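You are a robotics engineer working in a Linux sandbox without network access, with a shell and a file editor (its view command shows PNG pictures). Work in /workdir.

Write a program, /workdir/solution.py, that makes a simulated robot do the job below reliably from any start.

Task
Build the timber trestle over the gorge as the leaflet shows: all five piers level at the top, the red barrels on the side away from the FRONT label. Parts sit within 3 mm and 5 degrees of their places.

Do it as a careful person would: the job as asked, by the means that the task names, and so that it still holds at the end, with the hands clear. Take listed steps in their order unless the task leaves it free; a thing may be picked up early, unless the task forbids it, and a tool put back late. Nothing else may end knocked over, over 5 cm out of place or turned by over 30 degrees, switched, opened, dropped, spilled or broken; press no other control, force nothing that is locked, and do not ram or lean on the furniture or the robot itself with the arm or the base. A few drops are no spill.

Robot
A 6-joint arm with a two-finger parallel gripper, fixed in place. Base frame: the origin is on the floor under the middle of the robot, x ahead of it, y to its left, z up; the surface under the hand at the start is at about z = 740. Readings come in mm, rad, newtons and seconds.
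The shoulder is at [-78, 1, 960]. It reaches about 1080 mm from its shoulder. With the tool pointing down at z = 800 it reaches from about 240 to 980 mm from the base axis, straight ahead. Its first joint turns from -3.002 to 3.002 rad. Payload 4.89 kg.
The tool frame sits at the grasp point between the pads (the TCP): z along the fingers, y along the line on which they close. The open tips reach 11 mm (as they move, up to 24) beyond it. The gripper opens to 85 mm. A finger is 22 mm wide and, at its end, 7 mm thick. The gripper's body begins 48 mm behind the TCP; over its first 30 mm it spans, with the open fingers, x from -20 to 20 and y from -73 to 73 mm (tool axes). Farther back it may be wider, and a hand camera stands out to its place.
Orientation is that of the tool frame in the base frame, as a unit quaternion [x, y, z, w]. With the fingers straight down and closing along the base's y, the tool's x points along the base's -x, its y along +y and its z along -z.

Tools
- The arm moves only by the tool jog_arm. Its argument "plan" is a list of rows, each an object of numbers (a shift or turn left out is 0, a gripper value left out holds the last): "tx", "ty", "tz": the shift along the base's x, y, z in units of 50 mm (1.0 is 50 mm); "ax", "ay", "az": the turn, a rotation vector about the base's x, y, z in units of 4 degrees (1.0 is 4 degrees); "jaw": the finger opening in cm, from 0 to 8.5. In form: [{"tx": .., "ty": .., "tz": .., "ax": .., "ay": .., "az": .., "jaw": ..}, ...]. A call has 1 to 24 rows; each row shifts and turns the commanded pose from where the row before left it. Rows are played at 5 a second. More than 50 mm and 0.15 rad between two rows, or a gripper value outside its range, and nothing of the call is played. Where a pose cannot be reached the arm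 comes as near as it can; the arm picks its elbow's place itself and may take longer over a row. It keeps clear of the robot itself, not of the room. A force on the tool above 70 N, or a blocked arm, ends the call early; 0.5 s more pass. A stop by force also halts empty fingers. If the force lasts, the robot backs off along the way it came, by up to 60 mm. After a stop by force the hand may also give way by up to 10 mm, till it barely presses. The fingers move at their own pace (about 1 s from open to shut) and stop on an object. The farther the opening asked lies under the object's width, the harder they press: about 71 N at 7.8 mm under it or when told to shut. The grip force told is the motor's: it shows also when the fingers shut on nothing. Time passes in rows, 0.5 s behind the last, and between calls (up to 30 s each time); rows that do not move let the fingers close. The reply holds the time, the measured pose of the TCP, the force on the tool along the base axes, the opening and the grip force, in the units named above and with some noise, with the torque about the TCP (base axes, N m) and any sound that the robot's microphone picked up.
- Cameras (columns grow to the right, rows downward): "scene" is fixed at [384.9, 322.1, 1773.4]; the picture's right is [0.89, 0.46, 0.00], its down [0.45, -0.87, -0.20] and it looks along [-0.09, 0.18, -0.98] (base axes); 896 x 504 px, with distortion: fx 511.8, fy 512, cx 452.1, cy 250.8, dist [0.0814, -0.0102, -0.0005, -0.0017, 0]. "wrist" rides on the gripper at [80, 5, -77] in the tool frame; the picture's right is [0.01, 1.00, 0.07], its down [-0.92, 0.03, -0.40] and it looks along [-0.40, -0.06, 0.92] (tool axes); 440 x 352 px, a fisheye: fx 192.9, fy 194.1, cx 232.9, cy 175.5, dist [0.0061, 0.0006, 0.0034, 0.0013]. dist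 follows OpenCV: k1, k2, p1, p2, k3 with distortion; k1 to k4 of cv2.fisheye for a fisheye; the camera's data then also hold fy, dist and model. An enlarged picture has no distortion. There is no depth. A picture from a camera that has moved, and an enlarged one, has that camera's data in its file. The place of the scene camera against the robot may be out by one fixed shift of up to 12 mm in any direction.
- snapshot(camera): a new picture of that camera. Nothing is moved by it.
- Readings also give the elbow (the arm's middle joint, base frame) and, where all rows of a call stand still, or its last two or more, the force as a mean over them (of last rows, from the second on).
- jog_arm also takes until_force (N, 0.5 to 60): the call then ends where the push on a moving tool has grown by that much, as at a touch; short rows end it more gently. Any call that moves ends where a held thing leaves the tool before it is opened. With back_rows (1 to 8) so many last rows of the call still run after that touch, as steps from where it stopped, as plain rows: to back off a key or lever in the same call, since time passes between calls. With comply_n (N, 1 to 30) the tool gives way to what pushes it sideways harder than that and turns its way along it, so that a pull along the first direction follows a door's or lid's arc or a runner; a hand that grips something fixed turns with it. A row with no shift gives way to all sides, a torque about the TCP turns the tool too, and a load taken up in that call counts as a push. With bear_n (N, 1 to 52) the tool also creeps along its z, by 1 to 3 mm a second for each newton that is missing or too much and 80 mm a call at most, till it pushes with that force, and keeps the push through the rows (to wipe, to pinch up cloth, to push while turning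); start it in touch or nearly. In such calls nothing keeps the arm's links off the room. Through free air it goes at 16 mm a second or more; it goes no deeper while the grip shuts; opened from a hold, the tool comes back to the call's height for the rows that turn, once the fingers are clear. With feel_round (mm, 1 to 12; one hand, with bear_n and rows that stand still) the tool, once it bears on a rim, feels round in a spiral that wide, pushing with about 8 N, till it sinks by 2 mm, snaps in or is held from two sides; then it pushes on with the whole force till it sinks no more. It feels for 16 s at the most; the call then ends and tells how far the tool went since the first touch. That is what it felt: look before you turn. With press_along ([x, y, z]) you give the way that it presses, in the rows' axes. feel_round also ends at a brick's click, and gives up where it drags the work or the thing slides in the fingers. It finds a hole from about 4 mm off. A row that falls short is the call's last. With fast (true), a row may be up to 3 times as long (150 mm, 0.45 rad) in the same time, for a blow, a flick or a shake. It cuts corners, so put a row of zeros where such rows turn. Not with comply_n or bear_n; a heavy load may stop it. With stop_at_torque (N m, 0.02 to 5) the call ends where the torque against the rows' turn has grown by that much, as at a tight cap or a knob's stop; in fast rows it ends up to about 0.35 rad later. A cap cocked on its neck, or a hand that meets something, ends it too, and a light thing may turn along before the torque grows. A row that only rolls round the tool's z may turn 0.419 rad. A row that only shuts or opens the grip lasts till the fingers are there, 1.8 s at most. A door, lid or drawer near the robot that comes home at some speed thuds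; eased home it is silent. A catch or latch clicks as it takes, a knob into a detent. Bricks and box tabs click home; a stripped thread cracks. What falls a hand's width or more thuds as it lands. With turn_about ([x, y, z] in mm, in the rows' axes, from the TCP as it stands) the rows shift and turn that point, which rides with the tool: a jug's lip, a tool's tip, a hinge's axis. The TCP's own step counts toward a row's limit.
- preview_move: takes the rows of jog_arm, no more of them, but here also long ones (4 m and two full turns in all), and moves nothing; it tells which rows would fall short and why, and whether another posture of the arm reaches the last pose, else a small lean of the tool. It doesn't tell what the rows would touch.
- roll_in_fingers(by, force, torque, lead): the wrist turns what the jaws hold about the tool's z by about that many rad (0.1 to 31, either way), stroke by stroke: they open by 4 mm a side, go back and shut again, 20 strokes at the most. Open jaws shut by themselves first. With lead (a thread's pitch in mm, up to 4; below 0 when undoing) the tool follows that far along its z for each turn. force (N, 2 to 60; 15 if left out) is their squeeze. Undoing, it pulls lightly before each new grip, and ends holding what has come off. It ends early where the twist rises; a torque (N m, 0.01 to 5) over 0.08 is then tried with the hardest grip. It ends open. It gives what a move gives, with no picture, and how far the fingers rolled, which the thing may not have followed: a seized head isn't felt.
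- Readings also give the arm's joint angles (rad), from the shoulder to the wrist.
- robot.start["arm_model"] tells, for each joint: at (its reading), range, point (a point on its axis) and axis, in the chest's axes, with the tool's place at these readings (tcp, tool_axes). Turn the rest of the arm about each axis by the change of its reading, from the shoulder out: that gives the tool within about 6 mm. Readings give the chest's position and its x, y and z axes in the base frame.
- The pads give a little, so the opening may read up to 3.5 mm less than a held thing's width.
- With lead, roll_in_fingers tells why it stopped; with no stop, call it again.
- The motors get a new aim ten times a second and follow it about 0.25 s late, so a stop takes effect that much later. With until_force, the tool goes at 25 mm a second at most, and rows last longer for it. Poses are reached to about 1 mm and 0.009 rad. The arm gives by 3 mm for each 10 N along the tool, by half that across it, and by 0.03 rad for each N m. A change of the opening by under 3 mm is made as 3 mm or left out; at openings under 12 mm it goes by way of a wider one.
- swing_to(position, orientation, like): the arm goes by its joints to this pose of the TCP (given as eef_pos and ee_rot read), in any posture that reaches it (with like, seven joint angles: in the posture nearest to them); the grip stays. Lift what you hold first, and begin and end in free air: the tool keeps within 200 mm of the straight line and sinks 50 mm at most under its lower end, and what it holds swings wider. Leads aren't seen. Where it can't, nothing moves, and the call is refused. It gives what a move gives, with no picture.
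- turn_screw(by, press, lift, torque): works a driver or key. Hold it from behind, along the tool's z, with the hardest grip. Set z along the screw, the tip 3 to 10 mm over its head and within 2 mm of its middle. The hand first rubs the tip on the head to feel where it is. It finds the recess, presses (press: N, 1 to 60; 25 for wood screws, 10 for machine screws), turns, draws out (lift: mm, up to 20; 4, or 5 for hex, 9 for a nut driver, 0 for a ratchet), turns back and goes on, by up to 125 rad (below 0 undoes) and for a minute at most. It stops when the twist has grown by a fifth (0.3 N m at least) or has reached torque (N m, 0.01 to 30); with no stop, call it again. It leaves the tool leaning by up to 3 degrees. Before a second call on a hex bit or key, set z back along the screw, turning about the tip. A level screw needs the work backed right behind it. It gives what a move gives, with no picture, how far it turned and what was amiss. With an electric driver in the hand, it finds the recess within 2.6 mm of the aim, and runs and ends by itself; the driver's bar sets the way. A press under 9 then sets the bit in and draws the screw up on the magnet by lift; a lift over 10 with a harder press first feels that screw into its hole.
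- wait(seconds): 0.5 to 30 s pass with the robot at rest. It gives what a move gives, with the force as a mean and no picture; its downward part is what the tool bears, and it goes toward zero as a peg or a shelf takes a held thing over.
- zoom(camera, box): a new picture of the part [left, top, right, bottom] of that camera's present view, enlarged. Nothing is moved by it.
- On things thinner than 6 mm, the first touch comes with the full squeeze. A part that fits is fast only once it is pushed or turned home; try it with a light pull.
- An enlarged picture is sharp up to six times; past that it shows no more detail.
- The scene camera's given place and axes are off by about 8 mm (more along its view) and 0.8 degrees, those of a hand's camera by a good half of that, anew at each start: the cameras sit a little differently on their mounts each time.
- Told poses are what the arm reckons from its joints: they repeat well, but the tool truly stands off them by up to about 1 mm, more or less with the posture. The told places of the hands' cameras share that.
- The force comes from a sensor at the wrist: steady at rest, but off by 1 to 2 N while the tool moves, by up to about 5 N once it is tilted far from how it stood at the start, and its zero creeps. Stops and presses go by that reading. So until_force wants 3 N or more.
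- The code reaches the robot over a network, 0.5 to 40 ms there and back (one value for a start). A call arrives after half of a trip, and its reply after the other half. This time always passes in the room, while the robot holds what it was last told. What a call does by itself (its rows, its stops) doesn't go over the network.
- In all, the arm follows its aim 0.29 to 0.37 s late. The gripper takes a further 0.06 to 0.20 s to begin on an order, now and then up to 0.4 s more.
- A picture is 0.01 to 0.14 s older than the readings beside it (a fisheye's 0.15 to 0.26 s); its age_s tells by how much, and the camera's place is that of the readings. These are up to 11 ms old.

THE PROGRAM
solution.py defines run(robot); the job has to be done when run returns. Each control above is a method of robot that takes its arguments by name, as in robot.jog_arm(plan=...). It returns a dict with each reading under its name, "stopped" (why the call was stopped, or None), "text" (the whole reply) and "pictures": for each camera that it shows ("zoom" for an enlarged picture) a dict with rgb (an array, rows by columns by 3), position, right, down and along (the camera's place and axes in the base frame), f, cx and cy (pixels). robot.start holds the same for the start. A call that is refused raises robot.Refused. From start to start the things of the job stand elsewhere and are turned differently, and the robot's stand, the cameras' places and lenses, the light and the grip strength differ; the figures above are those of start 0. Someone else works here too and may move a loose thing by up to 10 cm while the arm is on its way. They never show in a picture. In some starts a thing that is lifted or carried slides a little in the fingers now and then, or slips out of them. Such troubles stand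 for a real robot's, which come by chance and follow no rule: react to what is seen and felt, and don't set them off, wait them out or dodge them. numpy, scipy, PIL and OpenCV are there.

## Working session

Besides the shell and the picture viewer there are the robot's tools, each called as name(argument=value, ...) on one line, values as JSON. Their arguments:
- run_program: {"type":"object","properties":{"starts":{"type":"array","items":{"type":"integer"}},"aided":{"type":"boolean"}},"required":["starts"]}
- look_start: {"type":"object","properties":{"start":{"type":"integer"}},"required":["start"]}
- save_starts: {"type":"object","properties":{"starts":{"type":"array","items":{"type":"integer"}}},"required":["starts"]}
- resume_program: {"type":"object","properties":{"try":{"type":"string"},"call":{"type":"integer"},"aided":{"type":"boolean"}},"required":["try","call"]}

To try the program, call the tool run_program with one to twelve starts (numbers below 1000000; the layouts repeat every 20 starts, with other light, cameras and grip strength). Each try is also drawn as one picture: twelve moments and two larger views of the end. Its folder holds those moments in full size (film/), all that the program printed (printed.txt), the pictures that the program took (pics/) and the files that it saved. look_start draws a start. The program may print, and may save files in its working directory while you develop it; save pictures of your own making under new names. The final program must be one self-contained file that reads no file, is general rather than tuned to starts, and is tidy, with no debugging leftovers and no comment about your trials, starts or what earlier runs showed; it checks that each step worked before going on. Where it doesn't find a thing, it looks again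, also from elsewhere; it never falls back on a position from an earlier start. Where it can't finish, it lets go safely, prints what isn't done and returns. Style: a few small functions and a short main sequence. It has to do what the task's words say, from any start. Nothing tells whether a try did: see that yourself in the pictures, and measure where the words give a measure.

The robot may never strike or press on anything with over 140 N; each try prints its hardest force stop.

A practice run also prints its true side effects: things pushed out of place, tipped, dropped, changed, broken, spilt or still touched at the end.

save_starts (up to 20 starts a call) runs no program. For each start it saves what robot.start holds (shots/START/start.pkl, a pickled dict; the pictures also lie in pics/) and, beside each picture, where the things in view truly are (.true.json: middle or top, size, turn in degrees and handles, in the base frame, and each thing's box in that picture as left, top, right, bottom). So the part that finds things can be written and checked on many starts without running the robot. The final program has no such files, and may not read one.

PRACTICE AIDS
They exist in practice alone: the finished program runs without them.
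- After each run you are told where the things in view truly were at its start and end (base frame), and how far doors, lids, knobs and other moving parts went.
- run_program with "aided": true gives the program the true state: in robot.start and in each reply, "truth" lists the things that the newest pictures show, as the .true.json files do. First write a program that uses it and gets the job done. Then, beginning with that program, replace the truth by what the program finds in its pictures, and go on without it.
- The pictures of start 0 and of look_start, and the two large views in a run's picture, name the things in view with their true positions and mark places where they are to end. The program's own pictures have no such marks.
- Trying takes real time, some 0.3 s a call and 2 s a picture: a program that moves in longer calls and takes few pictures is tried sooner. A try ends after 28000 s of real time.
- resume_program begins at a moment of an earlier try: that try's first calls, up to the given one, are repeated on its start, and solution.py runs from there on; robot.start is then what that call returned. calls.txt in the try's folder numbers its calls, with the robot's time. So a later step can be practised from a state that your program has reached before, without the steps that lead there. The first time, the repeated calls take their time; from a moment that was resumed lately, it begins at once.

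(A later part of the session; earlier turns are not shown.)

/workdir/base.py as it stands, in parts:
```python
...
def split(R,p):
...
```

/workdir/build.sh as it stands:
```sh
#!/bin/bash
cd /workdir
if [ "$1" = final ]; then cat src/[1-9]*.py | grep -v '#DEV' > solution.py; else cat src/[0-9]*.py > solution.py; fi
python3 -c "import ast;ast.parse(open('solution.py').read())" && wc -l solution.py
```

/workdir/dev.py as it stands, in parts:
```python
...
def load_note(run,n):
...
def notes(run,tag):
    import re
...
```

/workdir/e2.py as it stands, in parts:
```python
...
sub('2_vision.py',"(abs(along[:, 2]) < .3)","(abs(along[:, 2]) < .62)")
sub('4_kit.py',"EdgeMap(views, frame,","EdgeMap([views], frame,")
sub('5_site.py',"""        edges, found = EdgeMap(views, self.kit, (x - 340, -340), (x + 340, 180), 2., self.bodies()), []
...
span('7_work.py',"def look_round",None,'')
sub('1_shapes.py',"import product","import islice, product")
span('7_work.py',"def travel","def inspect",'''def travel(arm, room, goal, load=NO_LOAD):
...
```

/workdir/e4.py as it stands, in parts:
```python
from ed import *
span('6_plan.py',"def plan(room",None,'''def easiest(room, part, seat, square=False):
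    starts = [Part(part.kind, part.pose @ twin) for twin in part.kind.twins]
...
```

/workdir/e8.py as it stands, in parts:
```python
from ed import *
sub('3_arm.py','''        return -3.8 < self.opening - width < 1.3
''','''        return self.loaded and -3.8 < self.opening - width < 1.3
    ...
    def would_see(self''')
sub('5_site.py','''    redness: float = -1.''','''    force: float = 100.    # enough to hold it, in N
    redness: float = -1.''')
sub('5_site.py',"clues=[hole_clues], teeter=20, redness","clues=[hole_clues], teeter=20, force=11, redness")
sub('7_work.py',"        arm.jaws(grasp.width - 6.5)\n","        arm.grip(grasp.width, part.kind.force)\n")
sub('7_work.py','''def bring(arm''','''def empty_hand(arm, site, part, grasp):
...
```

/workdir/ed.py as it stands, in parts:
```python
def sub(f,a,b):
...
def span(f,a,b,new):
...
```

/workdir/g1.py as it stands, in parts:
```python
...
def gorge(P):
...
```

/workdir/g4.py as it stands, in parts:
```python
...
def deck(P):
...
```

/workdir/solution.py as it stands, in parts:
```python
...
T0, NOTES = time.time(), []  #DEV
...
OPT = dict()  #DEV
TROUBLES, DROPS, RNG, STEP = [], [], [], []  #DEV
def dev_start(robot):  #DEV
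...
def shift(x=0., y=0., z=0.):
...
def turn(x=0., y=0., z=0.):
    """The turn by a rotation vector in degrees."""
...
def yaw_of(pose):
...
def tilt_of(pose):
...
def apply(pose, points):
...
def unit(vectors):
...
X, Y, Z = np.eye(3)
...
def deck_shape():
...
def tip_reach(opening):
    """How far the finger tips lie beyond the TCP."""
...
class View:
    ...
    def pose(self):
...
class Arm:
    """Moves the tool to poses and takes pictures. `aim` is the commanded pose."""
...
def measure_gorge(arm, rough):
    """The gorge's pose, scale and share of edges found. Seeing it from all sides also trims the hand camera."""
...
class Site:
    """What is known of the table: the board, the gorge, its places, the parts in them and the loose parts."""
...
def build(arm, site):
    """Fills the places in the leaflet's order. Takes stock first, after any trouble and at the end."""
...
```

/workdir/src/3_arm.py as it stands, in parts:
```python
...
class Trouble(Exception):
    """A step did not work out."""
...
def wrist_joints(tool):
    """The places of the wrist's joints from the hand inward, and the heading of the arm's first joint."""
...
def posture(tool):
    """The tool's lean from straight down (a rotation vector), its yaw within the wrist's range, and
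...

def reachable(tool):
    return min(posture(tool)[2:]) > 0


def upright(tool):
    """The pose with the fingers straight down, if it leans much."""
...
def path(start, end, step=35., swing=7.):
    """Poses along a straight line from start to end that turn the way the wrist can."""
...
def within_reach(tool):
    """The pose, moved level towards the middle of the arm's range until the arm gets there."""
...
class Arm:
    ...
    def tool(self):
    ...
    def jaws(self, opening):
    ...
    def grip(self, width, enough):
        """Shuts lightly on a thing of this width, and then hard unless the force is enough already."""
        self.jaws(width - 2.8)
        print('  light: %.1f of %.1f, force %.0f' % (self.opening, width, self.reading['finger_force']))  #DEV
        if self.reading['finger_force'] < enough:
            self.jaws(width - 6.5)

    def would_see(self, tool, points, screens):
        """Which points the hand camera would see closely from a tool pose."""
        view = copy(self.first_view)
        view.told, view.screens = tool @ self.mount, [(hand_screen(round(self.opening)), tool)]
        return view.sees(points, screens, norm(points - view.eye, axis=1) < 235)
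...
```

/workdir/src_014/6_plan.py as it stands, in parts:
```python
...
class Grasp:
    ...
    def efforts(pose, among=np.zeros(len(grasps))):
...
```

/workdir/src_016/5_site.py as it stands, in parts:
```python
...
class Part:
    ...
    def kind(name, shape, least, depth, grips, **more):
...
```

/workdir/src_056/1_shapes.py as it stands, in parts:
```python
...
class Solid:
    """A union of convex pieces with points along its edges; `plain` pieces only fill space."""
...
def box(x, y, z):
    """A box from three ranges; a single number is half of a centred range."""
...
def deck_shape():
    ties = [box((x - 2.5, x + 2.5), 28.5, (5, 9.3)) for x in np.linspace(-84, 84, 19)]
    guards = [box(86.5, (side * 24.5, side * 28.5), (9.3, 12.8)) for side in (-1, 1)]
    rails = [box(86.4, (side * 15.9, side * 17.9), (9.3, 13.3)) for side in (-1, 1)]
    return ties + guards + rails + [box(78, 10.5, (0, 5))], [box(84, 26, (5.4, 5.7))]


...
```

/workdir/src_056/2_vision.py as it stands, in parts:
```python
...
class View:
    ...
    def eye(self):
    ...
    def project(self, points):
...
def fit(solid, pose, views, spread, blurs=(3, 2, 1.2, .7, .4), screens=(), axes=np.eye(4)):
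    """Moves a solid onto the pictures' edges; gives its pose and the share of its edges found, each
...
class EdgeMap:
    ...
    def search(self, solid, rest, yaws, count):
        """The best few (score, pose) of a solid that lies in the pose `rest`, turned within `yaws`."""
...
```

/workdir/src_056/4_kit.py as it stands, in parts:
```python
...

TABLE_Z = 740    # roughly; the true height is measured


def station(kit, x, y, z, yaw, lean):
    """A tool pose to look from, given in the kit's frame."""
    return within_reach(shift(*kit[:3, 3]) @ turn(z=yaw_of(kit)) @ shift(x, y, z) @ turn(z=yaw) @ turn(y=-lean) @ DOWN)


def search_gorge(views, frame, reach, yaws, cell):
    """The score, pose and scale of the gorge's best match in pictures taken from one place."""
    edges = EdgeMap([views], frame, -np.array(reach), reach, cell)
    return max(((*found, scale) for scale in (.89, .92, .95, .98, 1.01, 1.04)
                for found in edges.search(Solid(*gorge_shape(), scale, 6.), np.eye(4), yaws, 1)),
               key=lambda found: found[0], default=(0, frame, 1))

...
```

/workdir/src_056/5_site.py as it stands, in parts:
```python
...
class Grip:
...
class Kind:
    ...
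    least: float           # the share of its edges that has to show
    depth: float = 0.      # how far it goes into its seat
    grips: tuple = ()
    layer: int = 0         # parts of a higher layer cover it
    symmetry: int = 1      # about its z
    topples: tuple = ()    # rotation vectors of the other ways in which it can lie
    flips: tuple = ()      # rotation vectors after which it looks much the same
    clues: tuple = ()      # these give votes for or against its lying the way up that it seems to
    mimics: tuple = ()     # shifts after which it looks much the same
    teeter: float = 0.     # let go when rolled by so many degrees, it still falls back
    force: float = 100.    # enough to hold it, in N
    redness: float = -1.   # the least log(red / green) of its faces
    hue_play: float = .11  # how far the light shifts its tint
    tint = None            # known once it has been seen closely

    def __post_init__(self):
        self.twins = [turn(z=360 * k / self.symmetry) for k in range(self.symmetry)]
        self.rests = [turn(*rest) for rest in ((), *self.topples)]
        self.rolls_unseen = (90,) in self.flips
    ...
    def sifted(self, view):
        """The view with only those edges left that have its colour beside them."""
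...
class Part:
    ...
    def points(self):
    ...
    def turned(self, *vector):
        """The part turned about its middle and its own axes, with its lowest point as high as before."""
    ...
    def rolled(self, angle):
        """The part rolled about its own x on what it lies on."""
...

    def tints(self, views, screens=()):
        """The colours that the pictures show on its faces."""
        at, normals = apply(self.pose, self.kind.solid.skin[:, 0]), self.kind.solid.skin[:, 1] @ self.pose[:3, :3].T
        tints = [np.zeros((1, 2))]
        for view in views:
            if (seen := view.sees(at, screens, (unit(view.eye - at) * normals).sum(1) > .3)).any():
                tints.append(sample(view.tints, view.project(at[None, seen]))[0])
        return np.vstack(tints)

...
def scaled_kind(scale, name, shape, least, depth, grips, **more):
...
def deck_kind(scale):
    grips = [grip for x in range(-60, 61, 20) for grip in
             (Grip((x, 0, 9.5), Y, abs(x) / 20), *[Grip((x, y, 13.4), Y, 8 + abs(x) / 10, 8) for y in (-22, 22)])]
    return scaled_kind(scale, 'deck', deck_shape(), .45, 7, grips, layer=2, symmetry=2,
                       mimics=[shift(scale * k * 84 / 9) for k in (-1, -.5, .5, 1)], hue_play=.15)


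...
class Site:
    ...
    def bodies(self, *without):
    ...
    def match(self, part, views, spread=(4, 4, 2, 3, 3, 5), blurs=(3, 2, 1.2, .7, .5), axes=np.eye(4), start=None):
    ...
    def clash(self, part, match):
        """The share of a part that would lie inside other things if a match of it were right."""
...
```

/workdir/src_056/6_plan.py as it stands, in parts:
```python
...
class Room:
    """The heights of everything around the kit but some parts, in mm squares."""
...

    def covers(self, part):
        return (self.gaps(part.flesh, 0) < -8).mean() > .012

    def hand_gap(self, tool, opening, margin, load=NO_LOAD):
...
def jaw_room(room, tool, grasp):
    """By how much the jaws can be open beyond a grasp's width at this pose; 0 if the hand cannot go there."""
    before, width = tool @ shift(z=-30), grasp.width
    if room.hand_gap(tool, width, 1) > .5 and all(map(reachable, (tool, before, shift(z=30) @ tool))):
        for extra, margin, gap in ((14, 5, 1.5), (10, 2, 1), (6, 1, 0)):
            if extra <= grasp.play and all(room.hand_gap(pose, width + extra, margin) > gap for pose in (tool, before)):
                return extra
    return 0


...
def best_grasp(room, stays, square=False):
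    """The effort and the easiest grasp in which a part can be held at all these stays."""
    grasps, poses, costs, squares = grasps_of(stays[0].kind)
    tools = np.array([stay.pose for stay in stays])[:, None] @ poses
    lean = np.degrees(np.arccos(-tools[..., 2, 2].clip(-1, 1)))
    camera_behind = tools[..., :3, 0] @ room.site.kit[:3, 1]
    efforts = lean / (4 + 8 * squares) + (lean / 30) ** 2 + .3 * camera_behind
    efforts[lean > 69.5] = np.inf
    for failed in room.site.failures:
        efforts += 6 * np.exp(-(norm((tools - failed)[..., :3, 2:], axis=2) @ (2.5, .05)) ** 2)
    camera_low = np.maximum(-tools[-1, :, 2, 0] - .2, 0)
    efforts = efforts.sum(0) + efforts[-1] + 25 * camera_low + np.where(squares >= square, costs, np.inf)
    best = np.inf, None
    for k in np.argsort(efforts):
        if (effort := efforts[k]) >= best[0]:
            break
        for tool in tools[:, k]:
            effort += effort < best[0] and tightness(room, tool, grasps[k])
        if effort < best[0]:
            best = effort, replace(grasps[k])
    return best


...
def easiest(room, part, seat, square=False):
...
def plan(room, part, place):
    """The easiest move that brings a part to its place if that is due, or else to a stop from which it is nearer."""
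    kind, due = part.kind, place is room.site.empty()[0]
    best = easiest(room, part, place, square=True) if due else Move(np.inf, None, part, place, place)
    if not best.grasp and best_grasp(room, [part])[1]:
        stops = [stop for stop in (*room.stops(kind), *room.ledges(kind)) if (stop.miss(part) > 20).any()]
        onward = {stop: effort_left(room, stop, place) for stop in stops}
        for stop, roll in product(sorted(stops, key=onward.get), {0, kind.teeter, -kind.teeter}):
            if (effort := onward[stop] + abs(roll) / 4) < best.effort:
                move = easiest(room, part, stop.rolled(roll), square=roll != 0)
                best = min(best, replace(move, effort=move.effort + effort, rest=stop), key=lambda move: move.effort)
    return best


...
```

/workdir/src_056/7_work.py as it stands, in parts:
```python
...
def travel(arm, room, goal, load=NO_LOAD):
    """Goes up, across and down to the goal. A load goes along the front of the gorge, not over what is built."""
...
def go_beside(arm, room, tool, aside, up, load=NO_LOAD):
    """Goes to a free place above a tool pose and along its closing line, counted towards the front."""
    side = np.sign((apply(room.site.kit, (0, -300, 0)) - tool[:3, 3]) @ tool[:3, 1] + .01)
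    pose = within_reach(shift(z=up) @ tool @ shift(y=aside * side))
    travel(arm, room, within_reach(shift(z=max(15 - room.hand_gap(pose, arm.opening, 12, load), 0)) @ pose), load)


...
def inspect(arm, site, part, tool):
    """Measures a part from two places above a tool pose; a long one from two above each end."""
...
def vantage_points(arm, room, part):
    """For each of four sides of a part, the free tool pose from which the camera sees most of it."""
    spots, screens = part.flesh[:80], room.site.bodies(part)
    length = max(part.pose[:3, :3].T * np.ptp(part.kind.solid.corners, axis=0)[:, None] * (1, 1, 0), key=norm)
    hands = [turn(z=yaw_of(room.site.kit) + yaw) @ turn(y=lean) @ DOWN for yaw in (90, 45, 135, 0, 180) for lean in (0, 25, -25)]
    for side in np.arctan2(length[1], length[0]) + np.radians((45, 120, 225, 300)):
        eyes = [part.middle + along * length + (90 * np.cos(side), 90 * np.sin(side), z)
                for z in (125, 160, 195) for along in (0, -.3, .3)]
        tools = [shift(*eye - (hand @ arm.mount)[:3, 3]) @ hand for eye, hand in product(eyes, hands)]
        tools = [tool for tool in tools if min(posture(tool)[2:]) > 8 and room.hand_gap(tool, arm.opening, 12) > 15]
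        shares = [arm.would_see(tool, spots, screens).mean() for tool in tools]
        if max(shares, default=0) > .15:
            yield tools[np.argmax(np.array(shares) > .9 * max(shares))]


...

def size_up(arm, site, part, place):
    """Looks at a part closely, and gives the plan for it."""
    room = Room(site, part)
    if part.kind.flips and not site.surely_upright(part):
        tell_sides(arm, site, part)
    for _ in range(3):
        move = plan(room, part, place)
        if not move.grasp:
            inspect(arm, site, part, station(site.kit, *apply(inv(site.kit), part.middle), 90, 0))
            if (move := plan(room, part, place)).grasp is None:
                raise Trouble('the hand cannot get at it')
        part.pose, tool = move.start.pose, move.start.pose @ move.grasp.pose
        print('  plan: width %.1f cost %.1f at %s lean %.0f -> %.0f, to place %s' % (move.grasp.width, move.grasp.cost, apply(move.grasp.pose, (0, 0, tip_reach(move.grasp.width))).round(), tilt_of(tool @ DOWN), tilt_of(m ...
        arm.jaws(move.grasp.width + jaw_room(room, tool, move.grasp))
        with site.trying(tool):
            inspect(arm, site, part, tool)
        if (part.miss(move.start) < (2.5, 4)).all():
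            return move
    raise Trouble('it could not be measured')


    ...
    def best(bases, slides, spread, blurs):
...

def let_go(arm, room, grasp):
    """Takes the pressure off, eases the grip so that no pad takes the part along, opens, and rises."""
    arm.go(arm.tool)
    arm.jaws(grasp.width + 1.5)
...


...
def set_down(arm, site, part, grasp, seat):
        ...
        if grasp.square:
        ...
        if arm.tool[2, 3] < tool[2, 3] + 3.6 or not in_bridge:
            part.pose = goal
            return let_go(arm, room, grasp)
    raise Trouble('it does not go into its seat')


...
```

```bash
cd /workdir && cat sn.py; python3 - <<'E'
from ed import *
sub('3_arm.py','''        """Shuts lightly on a thing of this width, and then hard unless the force is enough already."""
''','''        """Shuts lightly on a thing of this width, and then hard unless the force is enough already.
        Fingers that stay slack get a run-up."""
''')
sub('3_arm.py','''            self.jaws(width - 6.5)
''','''            self.jaws(width - 6.5)
        if self.reading['finger_force'] < 10 and self.opening > width - 2:
            print('  slack: %.1f, force %.0f' % (self.opening, self.reading['finger_force']))  #DEV
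            self.jaws(width + 5)
            self.jaws(width - 8)
''')
sub('4_kit.py','''TABLE_Z = 740    # roughly; the true height is measured
''','''TABLE_Z = 740    # roughly; the true height is measured
WALL_X = 595     # in the kit's frame; the table ends at a wall there


def wall_gap(kit, tool):
    """How far the hand's cameras and the wrist stay from the wall, however the hand is rolled."""
    middles = apply(inv(kit), [apply(tool, -90 * Z), *wrist_joints(tool)[0]])
    return WALL_X - (middles[:, 0] + (105, 75, 75, 75)).max()


def within_room(kit, tool):
    """The pose, moved level until the arm gets there and keeps off the wall."""
    return within_reach(shift(*min(wall_gap(kit, tool), 0) * kit[:3, 0]) @ tool)
''')
sub('4_kit.py',"    return within_reach(shift(*kit[:3, 3]) @ turn(z=yaw_of(kit))","    return within_room(kit, shift(*kit[:3, 3]) @ turn(z=yaw_of(kit))")
sub('7_work.py',"    pose = within_reach(shift(z=up) @ tool @ shift(y=aside * side))","    pose = within_room(room.site.kit, shift(z=up) @ tool @ shift(y=aside * side))")
sub('7_work.py',"if min(posture(tool)[2:]) > 8 and room.hand_gap","if room.admits(tool, 8) and room.hand_gap")
sub('3_arm.py','''def reachable(tool):
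    return min(posture(tool)[2:]) > 0


''','')
sub('6_plan.py',"all(map(reachable, ","all(map(room.admits, ")
sub('6_plan.py','''    def covers(self, part):''','''    def admits(self, tool, margin=0):
        """Whether the arm gets to a pose and keeps off the wall there."""
        return min(*posture(tool)[2:], wall_gap(self.site.kit, tool)) > margin

    def covers(self, part):''')
# turning a deck over
sub('5_site.py',"    mimics: tuple = ()     # shifts after which it looks much the same\n","    mimics: tuple = ()     # moves after which it looks alike, but which its edges tell\n")
sub('5_site.py',"    force: float = 100.","    swivel: float = 0.     # stood on one end so steeply, it can be laid flat by the other\n    force: float = 100.")
sub('5_site.py','''    def tints(self, views''','''    def upended(self, angle):
        """The part pitched about one of its ends."""
        way = np.sign(angle) * self.kind.solid.corners[:, 0].max() * (1 - np.cos(np.radians(angle)))
        return Part(self.kind, shift(*way * self.pose[:3, 0]) @ self.turned(0, angle).pose)

    def tints(self, views''')
sub('5_site.py','''    return scaled_kind(scale, 'deck', deck_shape(), .45, 7, grips, layer=2, symmetry=2,
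                       mimics=[shift(scale * k * 84 / 9) for k in (-1, -.5, .5, 1)], hue_play=.15)''',
'''    grips += [Grip((x, 0, 8.3), Y, 5) for x in (-70, 70)] + [Grip((x, 0, 0), Y, 8 + abs(x) / 10, 12) for x in (-50, 0, 50)]
    mimics = [shift(scale * k * 84 / 9) for k in (-1, -.5, .5, 1)] + [shift(z=scale * 13.3) @ turn(180)]
    return scaled_kind(scale, 'deck', deck_shape(), .45, 7, grips, layer=2, symmetry=2,
                       topples=[(180,)], mimics=mimics, swivel=70, hue_play=.15)''')
sub('6_plan.py','''    for failed in room.site.failures:''','''    if stays[0].kind.swivel:
        efforts[-1, tools[-1, :, 2, 3] < stays[-1].points[:, 2].max() - 30] = np.inf
    for failed in room.site.failures:''')
sub('6_plan.py','''        for stop, roll in product(sorted(stops, key=onward.get), {0, kind.teeter, -kind.teeter}):
            if (effort := onward[stop] + abs(roll) / 4) < best.effort:
                move = easiest(room, part, stop.rolled(roll), square=roll != 0)
''','''        tipped, most = (Part.upended, kind.swivel) if kind.swivel else (Part.rolled, kind.teeter)
        for stop, angle in product(sorted(stops, key=onward.get), {0, most, -most}):
            if (effort := onward[stop] + abs(angle) / 4) < best.effort:
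                move = easiest(room, part, tipped(stop, angle), square=angle != 0)
''')
sub('7_work.py','''def let_go(arm''','''def lay_flat(arm, part, grasp):
    """Lowers the held end of a part that stands on its other end. The hand rights itself; the part swivels between the pads."""
    x, y, z = (points := apply(inv(grasp.pose), part.kind.solid.points)).T
    pinched = (abs(x) < 11) & (z < tip_reach(grasp.width) + 1)
    hinge = apply(arm.aim, points[pinched].mean(0) if pinched.any() else tip_reach(grasp.width) * Z)
    foot, fall = min(part.points, key=Z.dot), unit(np.cross(part.pose[:3, 2], Z)) * tilt_of(part.pose)
    arm.move(*(shift(*foot + apply(turn(*t * fall), hinge - foot)) @ turn(*-t * posture(arm.aim)[0]) @ shift(*-hinge) @ arm.aim
               for t in np.linspace(0, 1, 23)[1:]), until_force=20)
    print('  laid', apply(inv(part.pose), arm.tool[:3, 3]).round(), arm.reading['stopped'], arm.reading['force'], arm.opening)  #DEV


def let_go(arm''')
sub('7_work.py','''            part.pose = goal
''','''            part.pose = goal
            if part.kind.swivel and 45 < tilt_of(goal) < 90:
                lay_flat(arm, part, grasp)
''')
E
./build.sh; grep -n "reachable" solution.py; ls runs/054_start130/*.pkl | wc -l; ls -d runs/*/n010.pkl | wc -l
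```

```text
from dev import *
ims=[]
k=float(sys.argv[1]); run=None; al=False
for a in sys.argv[2:]:
    if a=='all': al=True; continue
    if '_' in a: run=a; continue
    V,site,part,D=load_note(run,int(a))
    for v in V:
        B=[(part.kind.solid,D['seen'])] if part else [p.body for p in site.parts()]
        if al and part: B+=[p.body for p in site.parts() if p is not part]
        im=draw(v,B,k); cv2.putText(im,a,(5,20),0,.7,(0,255,0),2); ims.append(im)
mont(ims,min(len(ims),int(2000/440/k)),'v/a.png')
1809 solution.py
68
114
```

```bash
cd /workdir && grep -n "def load_note" -A22 dev.py | cut -c1-220; cat > t60.py <<'E'
from dev import *
import glob,re
res=[]
for f in sorted(glob.glob('runs/0[3-5]*/printed.txt')):
    run=f.split('/')[1]; cur=None
    for l in open(f):
        if l.startswith('Next'): cur=l.split()[-1]
        m=re.search(r'\[(\d+)\] inspect.*score ([\d.]+)',l)
        if m and cur=='deck' and float(m[2])>.45: res.append((run,int(m[1])))
res=res[int(sys.argv[1])::2]; out=[]
for run,n in res:
    try: V,site,part,D=load_note(run,n)
    except FileNotFoundError: continue
    if part.kind.name!='deck': continue
    part.pose=D['seen']; part.kind.tint=np.median(part.tints(V,site.bodies(part)),0)
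    S=[part.kind.sifted(v) for v in V]
    a,b=(site.match(part,S,(2,2,1,1,1,1),(1.5,1,.6,.4,.3,.3),start=part.pose@m) for m in (np.eye(4),part.kind.mimics[-1]))
    out.append((round(a.score-b.score,2),round(a.score,2),round(site.clash(part,b),3),run,n))
out.sort(); print(len(out)); print(*[tuple(map(str,o)) for o in out[:6]+out[len(out)//2:][:1]],sep='\n')
E
(timeout 550 python3 t60.py 0 > /tmp/o0 & timeout 550 python3 t60.py 1 > /tmp/o1; wait); cat /tmp/o0 /tmp/o1
```

```text
53:def load_note(run,n):
54-    D=pickle.load(open(f'runs/{run}/n{n:03d}.pkl','rb')); st=D['state']
55-    if run not in SITES: SITES[run]=Site(st['kit'],st['scale'])
56-    site=SITES[run]; site.built={}; site.follow_gorge(st['gorge'])
57-    K={p.kind.name:p.kind for p in (*site.places,site.gorge)}
58-    site.loose=[Part(K[nm],p) for nm,p in st['loose']]
59-    site.built={site.places[i]:Part(site.places[i].kind,p) for i,p in st['built']}
60-    part=None
61-    if D['kind']:
62-        c=[p for p in (site.gorge,*site.parts()) if p.kind.name==D['kind']]
63-        part=min(c,key=lambda p:norm((p.pose-D['seen'])[:3,3])) if c else Part(K[D['kind']],D['seen'])
64-        if part is not site.gorge: part.pose=D['before']
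65-    return unpack(D['views'],D['trim']),site,part,D
66-def notes(run,tag):
67-    import re
68-    return [int(m) for m in re.findall(r'\[(\d+)\] '+tag,open(f'runs/{run}/printed.txt').read())]
69-def stations_of(V,D):
70-    it=iter(V); return [[next(it) for _ in range(k)] for k in D['sizes']]
71-
72-def stock(site,st):
73-    likely=site.recall(sum(st,[]))
74-    for kind in sorted(site.missing(), key=lambda kind: -len(kind.solid.edges)):
75-        site.accept([part for part in likely if part.kind is kind] + site.lying_parts(kind, st),sum(st,[]))
142
('0.25', '0.55', '0.0', '054_start147', '55')
('0.27', '0.49', '0.126', '039_start70', '55')
('0.27', '0.53', '0.0', '040_start88', '48')
('0.28', '0.55', '0.0', '031_start46', '102')
('0.28', '0.55', '0.164', '039_start60', '56')
('0.29', '0.59', '0.0', '054_start139', '51')
('0.4', '0.6', '0.129', '038_start69', '55')
142
('0.2', '0.47', '0.0', '045_start86', '52')
('0.29', '0.5', '0.139', '054_start136', '55')
('0.29', '0.6', '0.0', '031_start46', '106')
('0.3', '0.55', '0.0', '047_start127', '63')
('0.3', '0.56', '0.0', '040_start75', '47')
('0.3', '0.6', '0.0', '045_start87', '52')
('0.39', '0.69', '0.114', '031_start50', '63')
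```

```bash
cd /workdir && cat > r177.py <<'E'


def run(robot):
    robot.start['pictures'] = robot.snapshot(camera='wrist')['pictures']
    arm = Arm(robot); dev_start(robot); STEP[:] = [-1]
    pose, scale, support = measure_gorge(arm, shift(430, 686, 747.5) @ turn(z=-10))
    print(pose[:3, 3], yaw_of(pose), scale, support)
    site = Site(pose, scale); site.surveys = 2
    site.built = {p: replace(p) for p in site.places[:10]}
    site.left_at = np.array([450., 600, 880])
    OPT.update(only=range(11), tries=6)
    try:
        build(arm, site)
    except Trouble as t: print('Stopped', t)
    print(' ' * 2500, 'BUILT', len(site.built), TROUBLES, 't %.0f' % (time.time() - T0))
E
./build.sh; cat r177.py >> solution.py
```

```text
1809 solution.py
```

resume_program(try="056_start177", call=573)

```text
start 177: the program ran to its end; ended at 1122 s after 415 calls; force stops 0; side effects: none; picture: runs/060_start177/film.png
truly, at the start (base frame, mm): shortest timber pier middle [727.0, 634.0, 769.0], turned 170.0 degrees; medium timber pier middle [134.0, 744.0, 784.0], turned -10.0 degrees; tallest timber pier middle [191.0, 727.0, 793.0], turned 170.0 degrees; tall timber pier middle [669.0, 650.0, 790.0], turned -10.0 degrees; short timber pier middle [74.0, 748.0, 775.0], turned 170.0 degrees; stone abutment middle [40.0, 576.0, 771.0], turned -82.0 degrees; long stringer middle [416.0, 595.0, 753.0], turned 165.0 degrees; track deck middle [127.0, 634.0, 754.0], turned 166.0 degrees; red water barrel middle [90.0, 584.0, 757.0], turned 86.0 degrees; stone abutment middle [642.0, 384.0, 751.0], turned -103.0 degrees; long stringer middle [376.0, 487.0, 753.0], turned 162.0 degrees; track deck middle [693.0, 527.0, 754.0], turned 171.0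 degrees; red water barrel middle [707.0, 463.0, 757.0], turned 50.0 degrees
truly, at the end (base frame, mm): shortest timber pier middle [321.0, 706.0, 827.0], turned 170.0 degrees; medium timber pier middle [377.0, 703.0, 817.0], turned -10.0 degrees; tallest timber pier middle [430.0, 687.0, 803.0], turned 170.0 degrees; tall timber pier middle [485.0, 683.0, 812.0], turned -10.0 degrees; short timber pier middle [539.0, 668.0, 821.0], turned 170.0 degrees; stone abutment middle [266.0, 715.0, 837.0], turned 170.0 degrees; long stringer middle [427.0, 671.0, 850.0], turned -10.0 degrees; track deck middle [469.0, 591.0, 754.0], turned -10.0 degrees; red water barrel middle [90.0, 584.0, 757.0], turned 86.0 degrees; stone abutment middle [594.0, 659.0, 837.0], turned -10.0 degrees; long stringer middle [433.0, 702.0, 850.0], turned 170.0 degrees; track deck middle [346.0, 702.0, 858.0], turned 170.0 degrees; red water barrel middle [707.0, 463.0, 757.0], turned 50.0 degrees
                                                                                                                                                                                                                                                                                                                                                                                                                                                                                                                                                                                                                                                                                                                                                                                                                                                                                                                                                                                                                                                                                                                                                                                                                                                                                                                                                                                                                                                              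                                                                                                                                                                                                                                                                                                                                                                                                                                                                                                                                                                                                                                                                                                                                                                                                                                                           BUILT 10 ['deck: the fingers did not shut on it @93', 'deck: the fingers did not shut on it @139', 'deck: it is not where it was @178', 'deck: the fingers did not shut on it @250', 'deck: the hand cannot get at it @324', 'deck: the hand cannot get at it @372'] t 890
```

```bash
cd /workdir && grep -v "survey\|close" runs/060_start177/printed.txt | tr -s ' ' | cut -c1-150 | head -60
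```

```text
[430.58645189 685.96222693 748.56164181] -9.943084793814279 0.9897137529410144 0.3806628932713671
 settle 2.0 -> 1.8 []
missing [] [('deck', [54.0, -86.0, 12.0], 171, 0.52), ('barrel', [-317.0, -159.0, 10.0], 0, 0.7), ('barrel', [311.0, -172.0, 10.0], 0, 0.58)]
Next: the deck
 call 77 t 578
 plan: width 20.8 cost 9.5 at [-0. -0. 4.] lean 9 -> 0, to place [234. 180.]
 settle 2.2 -> 2.2 []
 settle 2.5 -> 2.3 []
 mimics 0.57 0.53 0.41 0.41 0.52 0.25
 [3] inspect n3 score 0.59 moved [0.9 1.4]
 settle 2.1 -> 2.1 []
 light: 18.7 of 20.8, force 1
 width 14.3 of 20.8, force 0
Trouble: the fingers did not shut on it
missing [] []
Next: the deck
 call 126 t 625
 plan: width 20.8 cost 14.5 at [-49. 0. 4.] lean 11 -> 0, to place [304. 180.]
 settle 2.1 -> 2.1 []
 mimics 0.55 0.50 0.35 0.36 0.52 0.29
 [5] inspect n2 score 0.58 moved [1.1 0.5]
 light: 18.4 of 20.8, force 0
 width 12.2 of 20.8, force 0
Trouble: the fingers did not shut on it
missing [] []
Next: the deck
 call 172 t 658
 plan: width 20.8 cost 9.5 at [-0. -0. 4.] lean 11 -> 0, to place [234. 180.]
 mimics 0.51 0.48 0.35 0.37 0.50 0.23
 [7] inspect n3 score 0.51 moved [1.6 0.5]
Trouble: it is not where it was
 settle 2.3 -> 2.4 []
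 settle 2.4 -> 2.7 []
 settle 2.5 -> 2.4 []
missing [] [('deck', [54.0, -84.0, 11.0], 171, 0.49)]
Next: the deck
 call 234 t 725
 plan: width 20.8 cost 14.5 at [-49. 0. 4.] lean 9 -> 0, to place [306. 180.]
 settle 2.2 -> 2.1 []
 mimics 0.55 0.50 0.37 0.39 0.53 0.28
 [10] inspect n2 score 0.57 moved [1.1 0.9]
 settle 2.6 -> 2.6 []
 settle 2.5 -> 2.5 []
 light: 8.5 of 20.8, force 1
 settle 2.8 -> 2.9 []
 width 15.0 of 20.8, force 0
Trouble: the fingers did not shut on it
 settle 2.9 -> 2.9 []
 settle 3.0 -> 3.1 []
 settle 2.8 -> 3.0 []
 settle 3.2 -> 3.2 []
 settle 2.6 -> 2.7 []
 settle 3.5 -> 3.4 []
 settle 2.8 -> 2.7 []
 settle 3.2 -> 3.4 []
 settle 2.9 -> 3.1 []
 settle 2.7 -> 2.6 []
 settle 3.3 -> 3.1 []
 settle 2.9 -> 2.7 []
 settle 2.5 -> 2.7 []
```

```bash
cd /workdir && python3 - <<'E'
from dev import *
ims=[]
for n in (5,10):
    V,site,part,D=load_note('060_start177',n)
    for v in V:
        for x in (-78,78):
            p=v.project(apply(D['seen'],[[x,0,2]]))[0]
            if 30<p[0]<410 and 30<p[1]<410:
                im=cv2.getRectSubPix(np.uint8(np.clip(v.rgb*(255 if v.rgb.max()<2 else 1)*1.6,0,255)),(110,110),tuple(map(float,p)))
                ims.append(cv2.resize(im,None,fx=3,fy=3,interpolation=cv2.INTER_CUBIC)[...,::-1])
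print(len(ims)); ims=(ims+[ims[0]*0]*8)[:8]
cv2.imwrite('/tmp/a.png',np.vstack([np.hstack(ims[:4]),np.hstack(ims[4:])]))
E
grep -v "survey\|close\|settle" runs/060_start177/printed.txt | tr -s ' ' | cut -c1-150 | tail -18
```

```text
4
 light: 8.5 of 20.8, force 1
 width 15.0 of 20.8, force 0
Trouble: the fingers did not shut on it
missing [] [('deck', [55.0, -87.0, 7.0], 180, 0.53)]
Next: the deck
 call 316 t 823
 mimics 0.62 0.55 0.37 0.36 0.57 0.24
 [13] inspect n4 score 0.59 moved [1.2 0.5]
Trouble: the hand cannot get at it
missing [] []
Next: the deck
 call 364 t 861
 mimics 0.60 0.53 0.37 0.37 0.55 0.24
 [15] inspect n4 score 0.56 moved [1.9 0.3]
Trouble: the hand cannot get at it
missing [] []
Stopped gave up
 BUILT 10 ['deck: the fingers did not shut on it @93', 'deck: the fingers did not shut on it @139', 'deck: it is not where it was @178', 'deck: the fi
```

View /tmp/a.png

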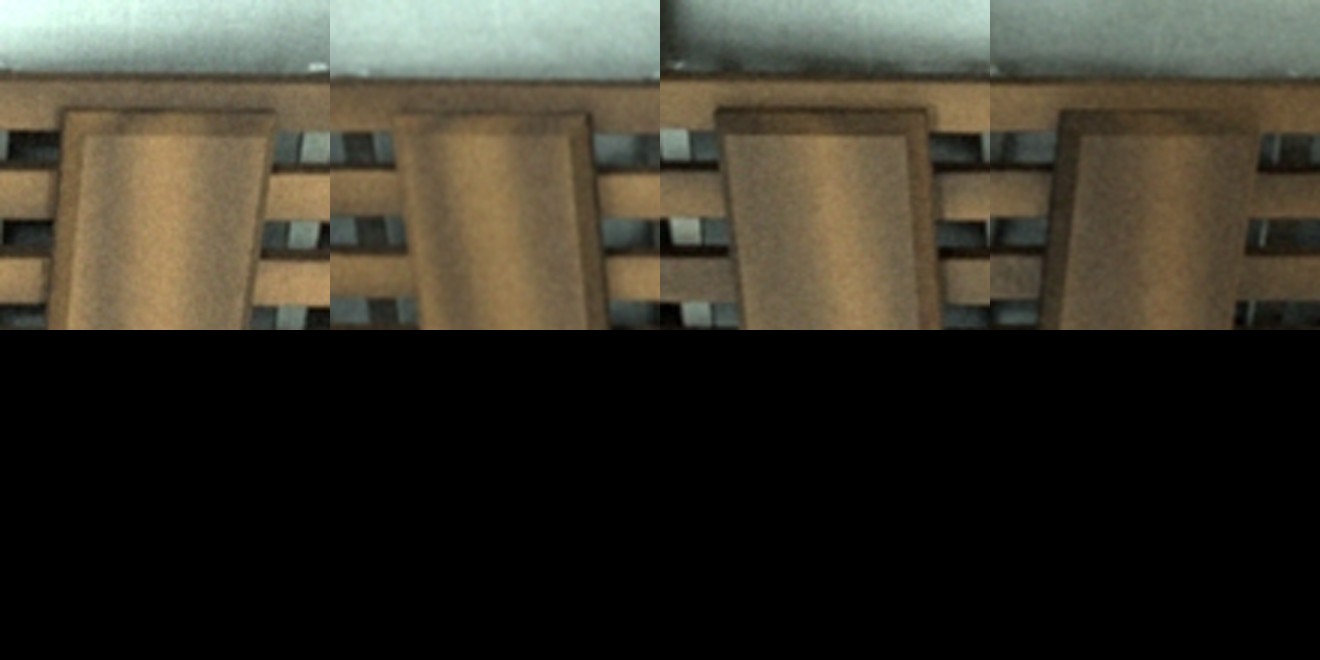

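```bash
cd /workdir && cat > /tmp/k.py <<'E'
import sys; sys.path.insert(0,'/workdir')
from dev import *
def shape(L,W,l,w,h):
    P,pl=deck_shape(); P[-1]=np.vstack([box(L,W,(h,5)),box(l,w,(0,))]); return P,pl
N=[load_note('060_start177',n) for n in (3,5,10,13,15)]
def sc(p):
    s=Solid(*shape(*p),N[0][1].scale)
    return np.mean([fit(s,D['seen'],V,(1,1,1,1,1,1),(.6,.4,.3),[],np.eye(4))[1] for V,site,part,D in N])
p=np.array([83,10.5,81.5,9,3.]); b=sc(p); print(sc([78,10.5,78,10.5,3]),b)
for st in (1,.5,.25):
    for k in range(5):
        for d in (st,-st):
            while True:
                q=p.copy(); q[k]+=d
                if q[4]>5 or q[4]<=0: break
                s=sc(q)
                if s>b: p,b=q,s
                else: break
    print(p,b)
E
python3 /tmp/k.py; sed -n 86,94p runs/060_start177/calls.txt | tr '\n' ';'; sed -n 659,668p runs/060_start177/calls.txt | tr '\n' ';'
```

```text
0.5796869050690017 0.6163892134532325
[85.   9.5 82.5  9.   3. ] 0.6268166091910172
[85.5  9.5 82.5  9.   4. ] 0.6320370866702391
[85.5  9.5 82.5  9.   4. ] 0.6320370866702391
86 110.0 s jog_arm;87 111.0 s jog_arm;88 112.8 s jog_arm;89 114.3 s jog_arm;90 115.9 s jog_arm;91 117.3 s jog_arm;92 117.4 s zoom;93 118.8 s jog_arm;94 118.8 s zoom;659 815.8 s zoom;660 817.8 s jog_arm;661 819.0 s jog_arm;662 820.2 s wait;663 821.2 s jog_arm;664 822.2 s jog_arm;665 824.2 s jog_arm;666 825.5 s jog_arm;667 827.0 s jog_arm;668 828.6 s jog_arm;
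```

```bash
cd /workdir && python3 res.py 060_start177 3 <<'E'
part = min((p for p in site.loose if p.kind.name == 'deck'), key=lambda p: p.pose[2, 2])
def show(t): print(t, apply(inv(part.pose) @ arm.tool, tip_reach(arm.opening) * Z).round(1), arm.opening, arm.reading['finger_force'], arm.reading['force'], str(arm.reading['stopped'])[15:50])
show('start'); t0 = arm.aim
for back in (1.5, .5, 0):
    arm.move(t0 @ shift(z=6), step=1., until_force=4); show('touch')
    arm.move(arm.aim @ shift(z=-back)); show('back')
    arm.jaws(18); show('light')
    arm.jaws(14); show('hard')
    if arm.loaded:
        arm.move(arm.aim @ shift(z=-15)); show('lift'); arm.robot.snapshot(camera='wrist'); arm.move(arm.aim @ shift(z=15), step=3., until_force=5)
    arm.jaws(33); arm.move(t0 @ shift(z=-2))
E
sed -i "s/print(' ' \* 2500, 'BUILT'/print('BUILT'/" solution.py
```

```text
1809 solution.py
```

resume_program(try="060_start177", call=665)

```text
start 177: the program ran to its end; ended at 855 s after 25 calls; force stops 1, the hardest at 70 N; side effects: the hand isn't clear of trestle pier3; picture: runs/061_start177/film.png
truly, at the start (base frame, mm): shortest timber pier middle [727.0, 634.0, 769.0], turned 170.0 degrees; medium timber pier middle [134.0, 744.0, 784.0], turned -10.0 degrees; tallest timber pier middle [191.0, 727.0, 793.0], turned 170.0 degrees; tall timber pier middle [669.0, 650.0, 790.0], turned -10.0 degrees; short timber pier middle [74.0, 748.0, 775.0], turned 170.0 degrees; stone abutment middle [40.0, 576.0, 771.0], turned -82.0 degrees; long stringer middle [416.0, 595.0, 753.0], turned 165.0 degrees; track deck middle [127.0, 634.0, 754.0], turned 166.0 degrees; red water barrel middle [90.0, 584.0, 757.0], turned 86.0 degrees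; stone abutment middle [642.0, 384.0, 751.0], turned -103.0 degrees; long stringer middle [376.0, 487.0, 753.0], turned 162.0 degrees; track deck middle [693.0, 527.0, 754.0], turned 171.0 degrees; red water barrel middle [707.0, 463.0, 757.0], turned 50.0 degrees
truly, at the end (base frame, mm): shortest timber pier middle [321.0, 706.0, 827.0], turned 170.0 degrees; medium timber pier middle [377.0, 704.0, 817.0], turned -10.0 degrees; tallest timber pier middle [430.0, 688.0, 803.0], turned 170.0 degrees; tall timber pier middle [485.0, 685.0, 812.0], turned -10.0 degrees; short timber pier middle [539.0, 669.0, 821.0], turned 170.0 degrees; stone abutment middle [266.0, 715.0, 837.0], turned 170.0 degrees; long stringer middle [427.0, 672.0, 850.0], turned -10.0 degrees; track deck middle [468.0, 589.0, 754.0], turned -9.0 degrees; red water barrel middle [90.0, 584.0, 757.0], turned 86.0 degrees; stone abutment middle [594.0, 660.0, 837.0], turned -10.0 degrees; long stringer middle [433.0, 703.0, 850.0], turned 170.0 degrees; track deck middle [346.0, 702.0, 858.0], turned 170.0 degrees; trestle kit board middle [419.0, 627.0, 747.0], turned -10.0 degrees; plaster gorge middle [430.0, 688.0, 783.0], turned -9.0 degrees; trestle leaflet middle [465.0, 936.0, 871.0], turned -22.0 degrees
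start [ 0.6 -0.4  3.2] 31.3 0.0 [-0.7, -0.2, 1.0] 
touch [ 0.5 -0.9  6. ] 31.3 0.1 [-0.9, -0.5, 1.3] 7: the force on the tool changed by
back [ 0.6 -1.2  4.9] 31.3 0.2 [-0.8, 0.0, 0.5] 
light [ 0.9 -0.7  4.3] 20.4 16.6 [-1.1, -0.5, 2.2] 
hard [ 0.9 -0.7  4.3] 20.4 16.4 [-1.0, -0.6, 2.6] 
lift [0.9 0.3 1.6] 8.5 1.1 [-1.3, -3.6, 4.7] 2: the force on the tool passed its
touch [ 0.5 -1.   6.4] 33.3 0.0 [-0.6, 0.1, 1.5] 9: the force on the tool changed by
back [ 0.5 -1.1  6.4] 33.3 0.0 [-0.8, -0.3, 1.2] 
light [ 0.3 -1.1  6.2] 20.7 17.3 [-0.7, 0.0, 3.3] 
hard [ 0.3 -1.   6.2] 20.7 23.9 [-0.5, 0.1, 3.3] 
lift [ 0.4 -1.3 -8.1] 20.7 23.3 [-0.7, 0.2, 0.0] 
touch [ 0.5 -1.3  6.8] 32.6 0.1 [-0.9, 0.2, 1.0] 9: the force on the tool changed by
back [ 0.6 -1.4  6.7] 32.6 0.0 [-1.0, 0.0, 1.0] 
light [ 0.7 -1.3  7.5] 18.0 0.2 [-0.6, -0.4, 0.7] 
hard [ 0.5 -0.4  7.1] 14.3 1.3 [-1.3, -2.7, 1.3] 
BUILT 10 [] t 82
```

```bash
cd /workdir && python3 - <<'E'
from ed import *
sub('5_site.py'," + [Grip((x, 0, 0), Y, 8 + abs(x) / 10, 12) for x in (-50, 0, 50)]","")
sub('7_work.py','''def size_up(arm''','''def drag_clear(arm, site, deck):
    """Slides a deck that lies on its back away from the gorge, with a finger tip on each side of its keel."""
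    room, at = Room(site, deck), apply(inv(site.kit), deck.middle)[:2]
    away = shift(*site.kit[:3, :2] @ unit(at - at.clip((-180, -30), (180, 30))) * 55)
    tool = max((deck.pose @ twin @ shift(z=5 - tip_reach(29)) for twin in deck.kind.twins), key=lambda tool: posture(tool)[2])
    if all(room.admits(pose) and room.hand_gap(pose, 29, 1) > 0 for pose in (tool, away @ tool)):
        arm.jaws(29)
        travel(arm, Room(site), tool @ shift(z=-25))
        for _ in range(5):
            arm.move(arm.aim @ shift(z=32), step=2., until_force=4)
            arm.move((4 * arm.aim + away @ arm.aim) / 5, step=4., until_force=15)


def size_up(arm''')
sub('7_work.py','''                raise Trouble('the hand cannot get at it')''','''                if part.kind.name == 'deck' and tilt_of(part.pose) > 135:
                    drag_clear(arm, site, part)
                raise Trouble('the hand cannot get at it')''')
E
./build.sh; cat > t61.py <<'E'
from dev import *
import glob,re
res=[]
for f in sorted(glob.glob('runs/0[4-5]*/printed.txt')):
    run=f.split('/')[1]; cur=None
    for l in open(f):
        if l.startswith('Next'): cur=l.split()[-1]
        m=re.search(r'\[(\d+)\] (inspect|held).*score ([\d.]+)',l)
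        if m and cur=='deck' and float(m[3])>.45: res.append((run,int(m[1])))
out=[]
for run,n in res[::2]:
    try: V,site,part,D=load_note(run,n)
    except FileNotFoundError: continue
    if part.kind.name!='deck': continue
    P,pl=deck_shape(); P[-1]=np.vstack([box(85,10.4,(3.5,5)),box(82.5,9,(0,))])
    r=[fit(s,D['seen'],V,(1,1,1,1,1,1),(.6,.4,.3,.3),site.bodies(part),np.eye(4)) for s in (part.kind.solid,Solid(P,pl,site.scale))]
    out.append((r[1][1]-r[0][1],norm((r[1][0]-r[0][0])[:3,3])))
print(len(out),np.percentile(out,[0,10,50,90,100],axis=0).round(3).T)
E
timeout 500 python3 t61.py
```

```text
1824 solution.py
124 [[-0.018 -0.009  0.     0.009  0.026]
 [ 0.     0.     0.01   0.03   0.066]]
```

```bash
cd /workdir && python3 - <<'E'
from ed import *
sub('1_shapes.py',"    return ties + guards + rails + [box(78, 10.5, (0, 5))],","    keel = np.vstack([box(84, 10.4, (3.5, 5)), box(82.5, 9, (0,))])\n    return ties + guards + rails + [keel],")
span('7_work.py','def drag_clear','def size_up','''def drag_clear(arm, site, deck):
    """Slides a deck that lies on its back away from the gorge, with a finger tip on each side of its keel."""
    room, at = Room(site, deck), apply(inv(site.kit), deck.middle)[:2]
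    away = site.kit[:3, :2] @ unit(at - at.clip((-180, -30), (180, 30)))
    tool = max((deck.pose @ twin @ shift(z=5 - tip_reach(29)) for twin in deck.kind.twins), key=lambda tool: posture(tool)[2])
    if all(room.admits(pose) and room.hand_gap(pose, 29, 1) > 0 for pose in (tool, shift(*55 * away) @ tool)):
        arm.jaws(29)
        travel(arm, Room(site), tool @ shift(z=-25))
        for depth in (32, 8, 8, 8):
            arm.move(arm.aim @ shift(z=depth), step=2., until_force=4)
            arm.move(shift(*14 * away) @ arm.aim, step=4., until_force=15)
            print('  drag', apply(inv(site.kit), arm.tool[:3, 3]).round(1), arm.reading['force'], arm.reading['stopped'])  #DEV


''')
E
python3 res.py 060_start177 3 <<'E'
OPT.update(only=range(11), tries=5)
build(arm, site)
E
```

```text
1826 solution.py
```

resume_program(try="056_start177", call=573)

```text
start 177: the program ran to its end; ended at 951 s after 278 calls; force stops 0; side effects: none; picture: runs/062_start177/film.png
truly, at the start (base frame, mm): shortest timber pier middle [727.0, 634.0, 769.0], turned 170.0 degrees; medium timber pier middle [134.0, 744.0, 784.0], turned -10.0 degrees; tallest timber pier middle [191.0, 727.0, 793.0], turned 170.0 degrees; tall timber pier middle [669.0, 650.0, 790.0], turned -10.0 degrees; short timber pier middle [74.0, 748.0, 775.0], turned 170.0 degrees; stone abutment middle [40.0, 576.0, 771.0], turned -82.0 degrees; long stringer middle [416.0, 595.0, 753.0], turned 165.0 degrees; track deck middle [127.0, 634.0, 754.0], turned 166.0 degrees; red water barrel middle [90.0, 584.0, 757.0], turned 86.0 degrees; stone abutment middle [642.0, 384.0, 751.0], turned -103.0 degrees; long stringer middle [376.0, 487.0, 753.0], turned 162.0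 degrees; track deck middle [693.0, 527.0, 754.0], turned 171.0 degrees; red water barrel middle [707.0, 463.0, 757.0], turned 50.0 degrees
truly, at the end (base frame, mm): shortest timber pier middle [321.0, 705.0, 827.0], turned 170.0 degrees; medium timber pier middle [377.0, 702.0, 817.0], turned -10.0 degrees; tallest timber pier middle [430.0, 686.0, 803.0], turned 170.0 degrees; tall timber pier middle [485.0, 682.0, 812.0], turned -10.0 degrees; short timber pier middle [539.0, 666.0, 821.0], turned 170.0 degrees; stone abutment middle [266.0, 715.0, 837.0], turned 170.0 degrees; long stringer middle [427.0, 670.0, 850.0], turned -10.0 degrees; track deck middle [467.0, 589.0, 754.0], turned -10.0 degrees; red water barrel middle [90.0, 584.0, 757.0], turned 86.0 degrees; stone abutment middle [594.0, 657.0, 837.0], turned -10.0 degrees; long stringer middle [433.0, 702.0, 850.0], turned 170.0 degrees; track deck middle [346.0, 701.0, 858.0], turned 170.0 degrees; red water barrel middle [707.0, 463.0, 757.0], turned 50.0 degrees
                                                                                                                                                                                                                                                                                                                                                                                                                                                                                                                                                                                                                                                                                                                                                                                                                                                                                                                                                                                                                                                                                                                                                                                                                                                                                                                                                                                               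                                                                                                                                                                                                                                                                                                                                                                                                                                                                                                                                                                                                                                                                                                                                                                                                                                                                                                                                                                               BUILT 10 ['deck: the hand cannot get at it @37', 'deck: the hand cannot get at it @86', 'deck: the hand cannot get at it @145', 'deck: the hand cannot get at it @187', 'deck: the hand cannot get at it @235'] t 223
```

```bash
cd /workdir && grep -v "survey\|close\|settle\|mimics" runs/062_start177/printed.txt | tr -s ' ' | cut -c1-150 | head -24; python3 - <<'E'
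from dev import *
n=notes('062_start177','inspect')[-1]
V,site,deck,D=load_note('062_start177',n); deck.pose=D['seen']; room=Room(site,deck)
for tw in deck.kind.twins:
  for lean in (0,10,-10,20,-20):
    t=deck.pose@tw@shift(z=5)@turn(lean)@shift(z=-tip_reach(29)); print(lean,room.admits(t),round(room.hand_gap(t,29,1),1),end='; ')
E
```

```text
missing [] []
Next: the deck
 call 31 t 16
 [2] inspect n4 score 0.64 moved [1.4 0.8]
Trouble: the hand cannot get at it
missing [] []
Next: the deck
 call 70 t 42
 [4] inspect n4 score 0.64 moved [1.1 0.6]
 drag [ 54.9 -102.7 35.8] [-0.5, 0.2, 0.3] None
 drag [ 54.9 -116.3 33.5] [-0.9, -0.1, 0.4] None
 drag [ 54.4 -130.3 33.1] [-0.4, 0.3, 0.6] None
 drag [ 54.2 -142.9 27.8] [-0.5, 0.1, 0.5] None
Trouble: the hand cannot get at it
missing [] [('deck', [54.0, -89.0, 7.0], 179, 0.54)]
Next: the deck
 call 139 t 125
 [7] inspect n4 score 0.66 moved [1.1 0.6]
Trouble: the hand cannot get at it
missing [] []
Next: the deck
 call 179 t 160
 [9] inspect n4 score 0.66 moved [1.3 0.2]
Trouble: the hand cannot get at it
0 True -30.6; 10 True 5.2; -10 True -58.2; 20 True 1.6; -20 True -67.6; 0 True -34.8; 10 True -58.2; -10 True 5.2; 20 True -67.8; -20 True 1.6; 
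```

```bash
cd /workdir && python3 - <<'E'
from ed import *
span('7_work.py','def drag_clear','def size_up','''def drag_clear(arm, site, deck):
    """Slides a deck that lies on its back away from the gorge, with the shut fingers hooked behind its keel."""
    room = Room(site, deck)
    pose = max((deck.pose @ twin for twin in deck.kind.twins), key=lambda pose: apply(inv(pose), site.gorge.middle)[1])
    away = shift(*-55 * pose[:2, 1])
    for lean, x, roll in product((15, 22, 30), (0, -30, 30), (0, 180)):
        tool = pose @ shift(x, 20 * site.scale, 5) @ turn(-lean) @ turn(z=roll) @ shift(z=-tip_reach(0))
        if all(room.admits(end, 5) and room.hand_gap(end, 0, 1) > 0 for end in (tool, away @ tool)):
            arm.jaws(0)
            travel(arm, Room(site), tool @ shift(z=-25))
            arm.move(tool @ shift(z=6), step=2., until_force=4)
            print('  drag', lean, apply(inv(site.kit), arm.tool[:3, 3]).round(1), arm.reading['force'], arm.reading['stopped'])  #DEV
            arm.move(away @ arm.aim, step=3., bear_n=5)
            print('  drag', apply(inv(site.kit), arm.tool[:3, 3]).round(1), arm.reading['force'], arm.reading['text'][-300:])  #DEV
            return


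''')
E
python3 res.py 060_start177 3 <<'E'
OPT.update(only=range(11), tries=5)
build(arm, site)
E
```

```text
1829 solution.py
```

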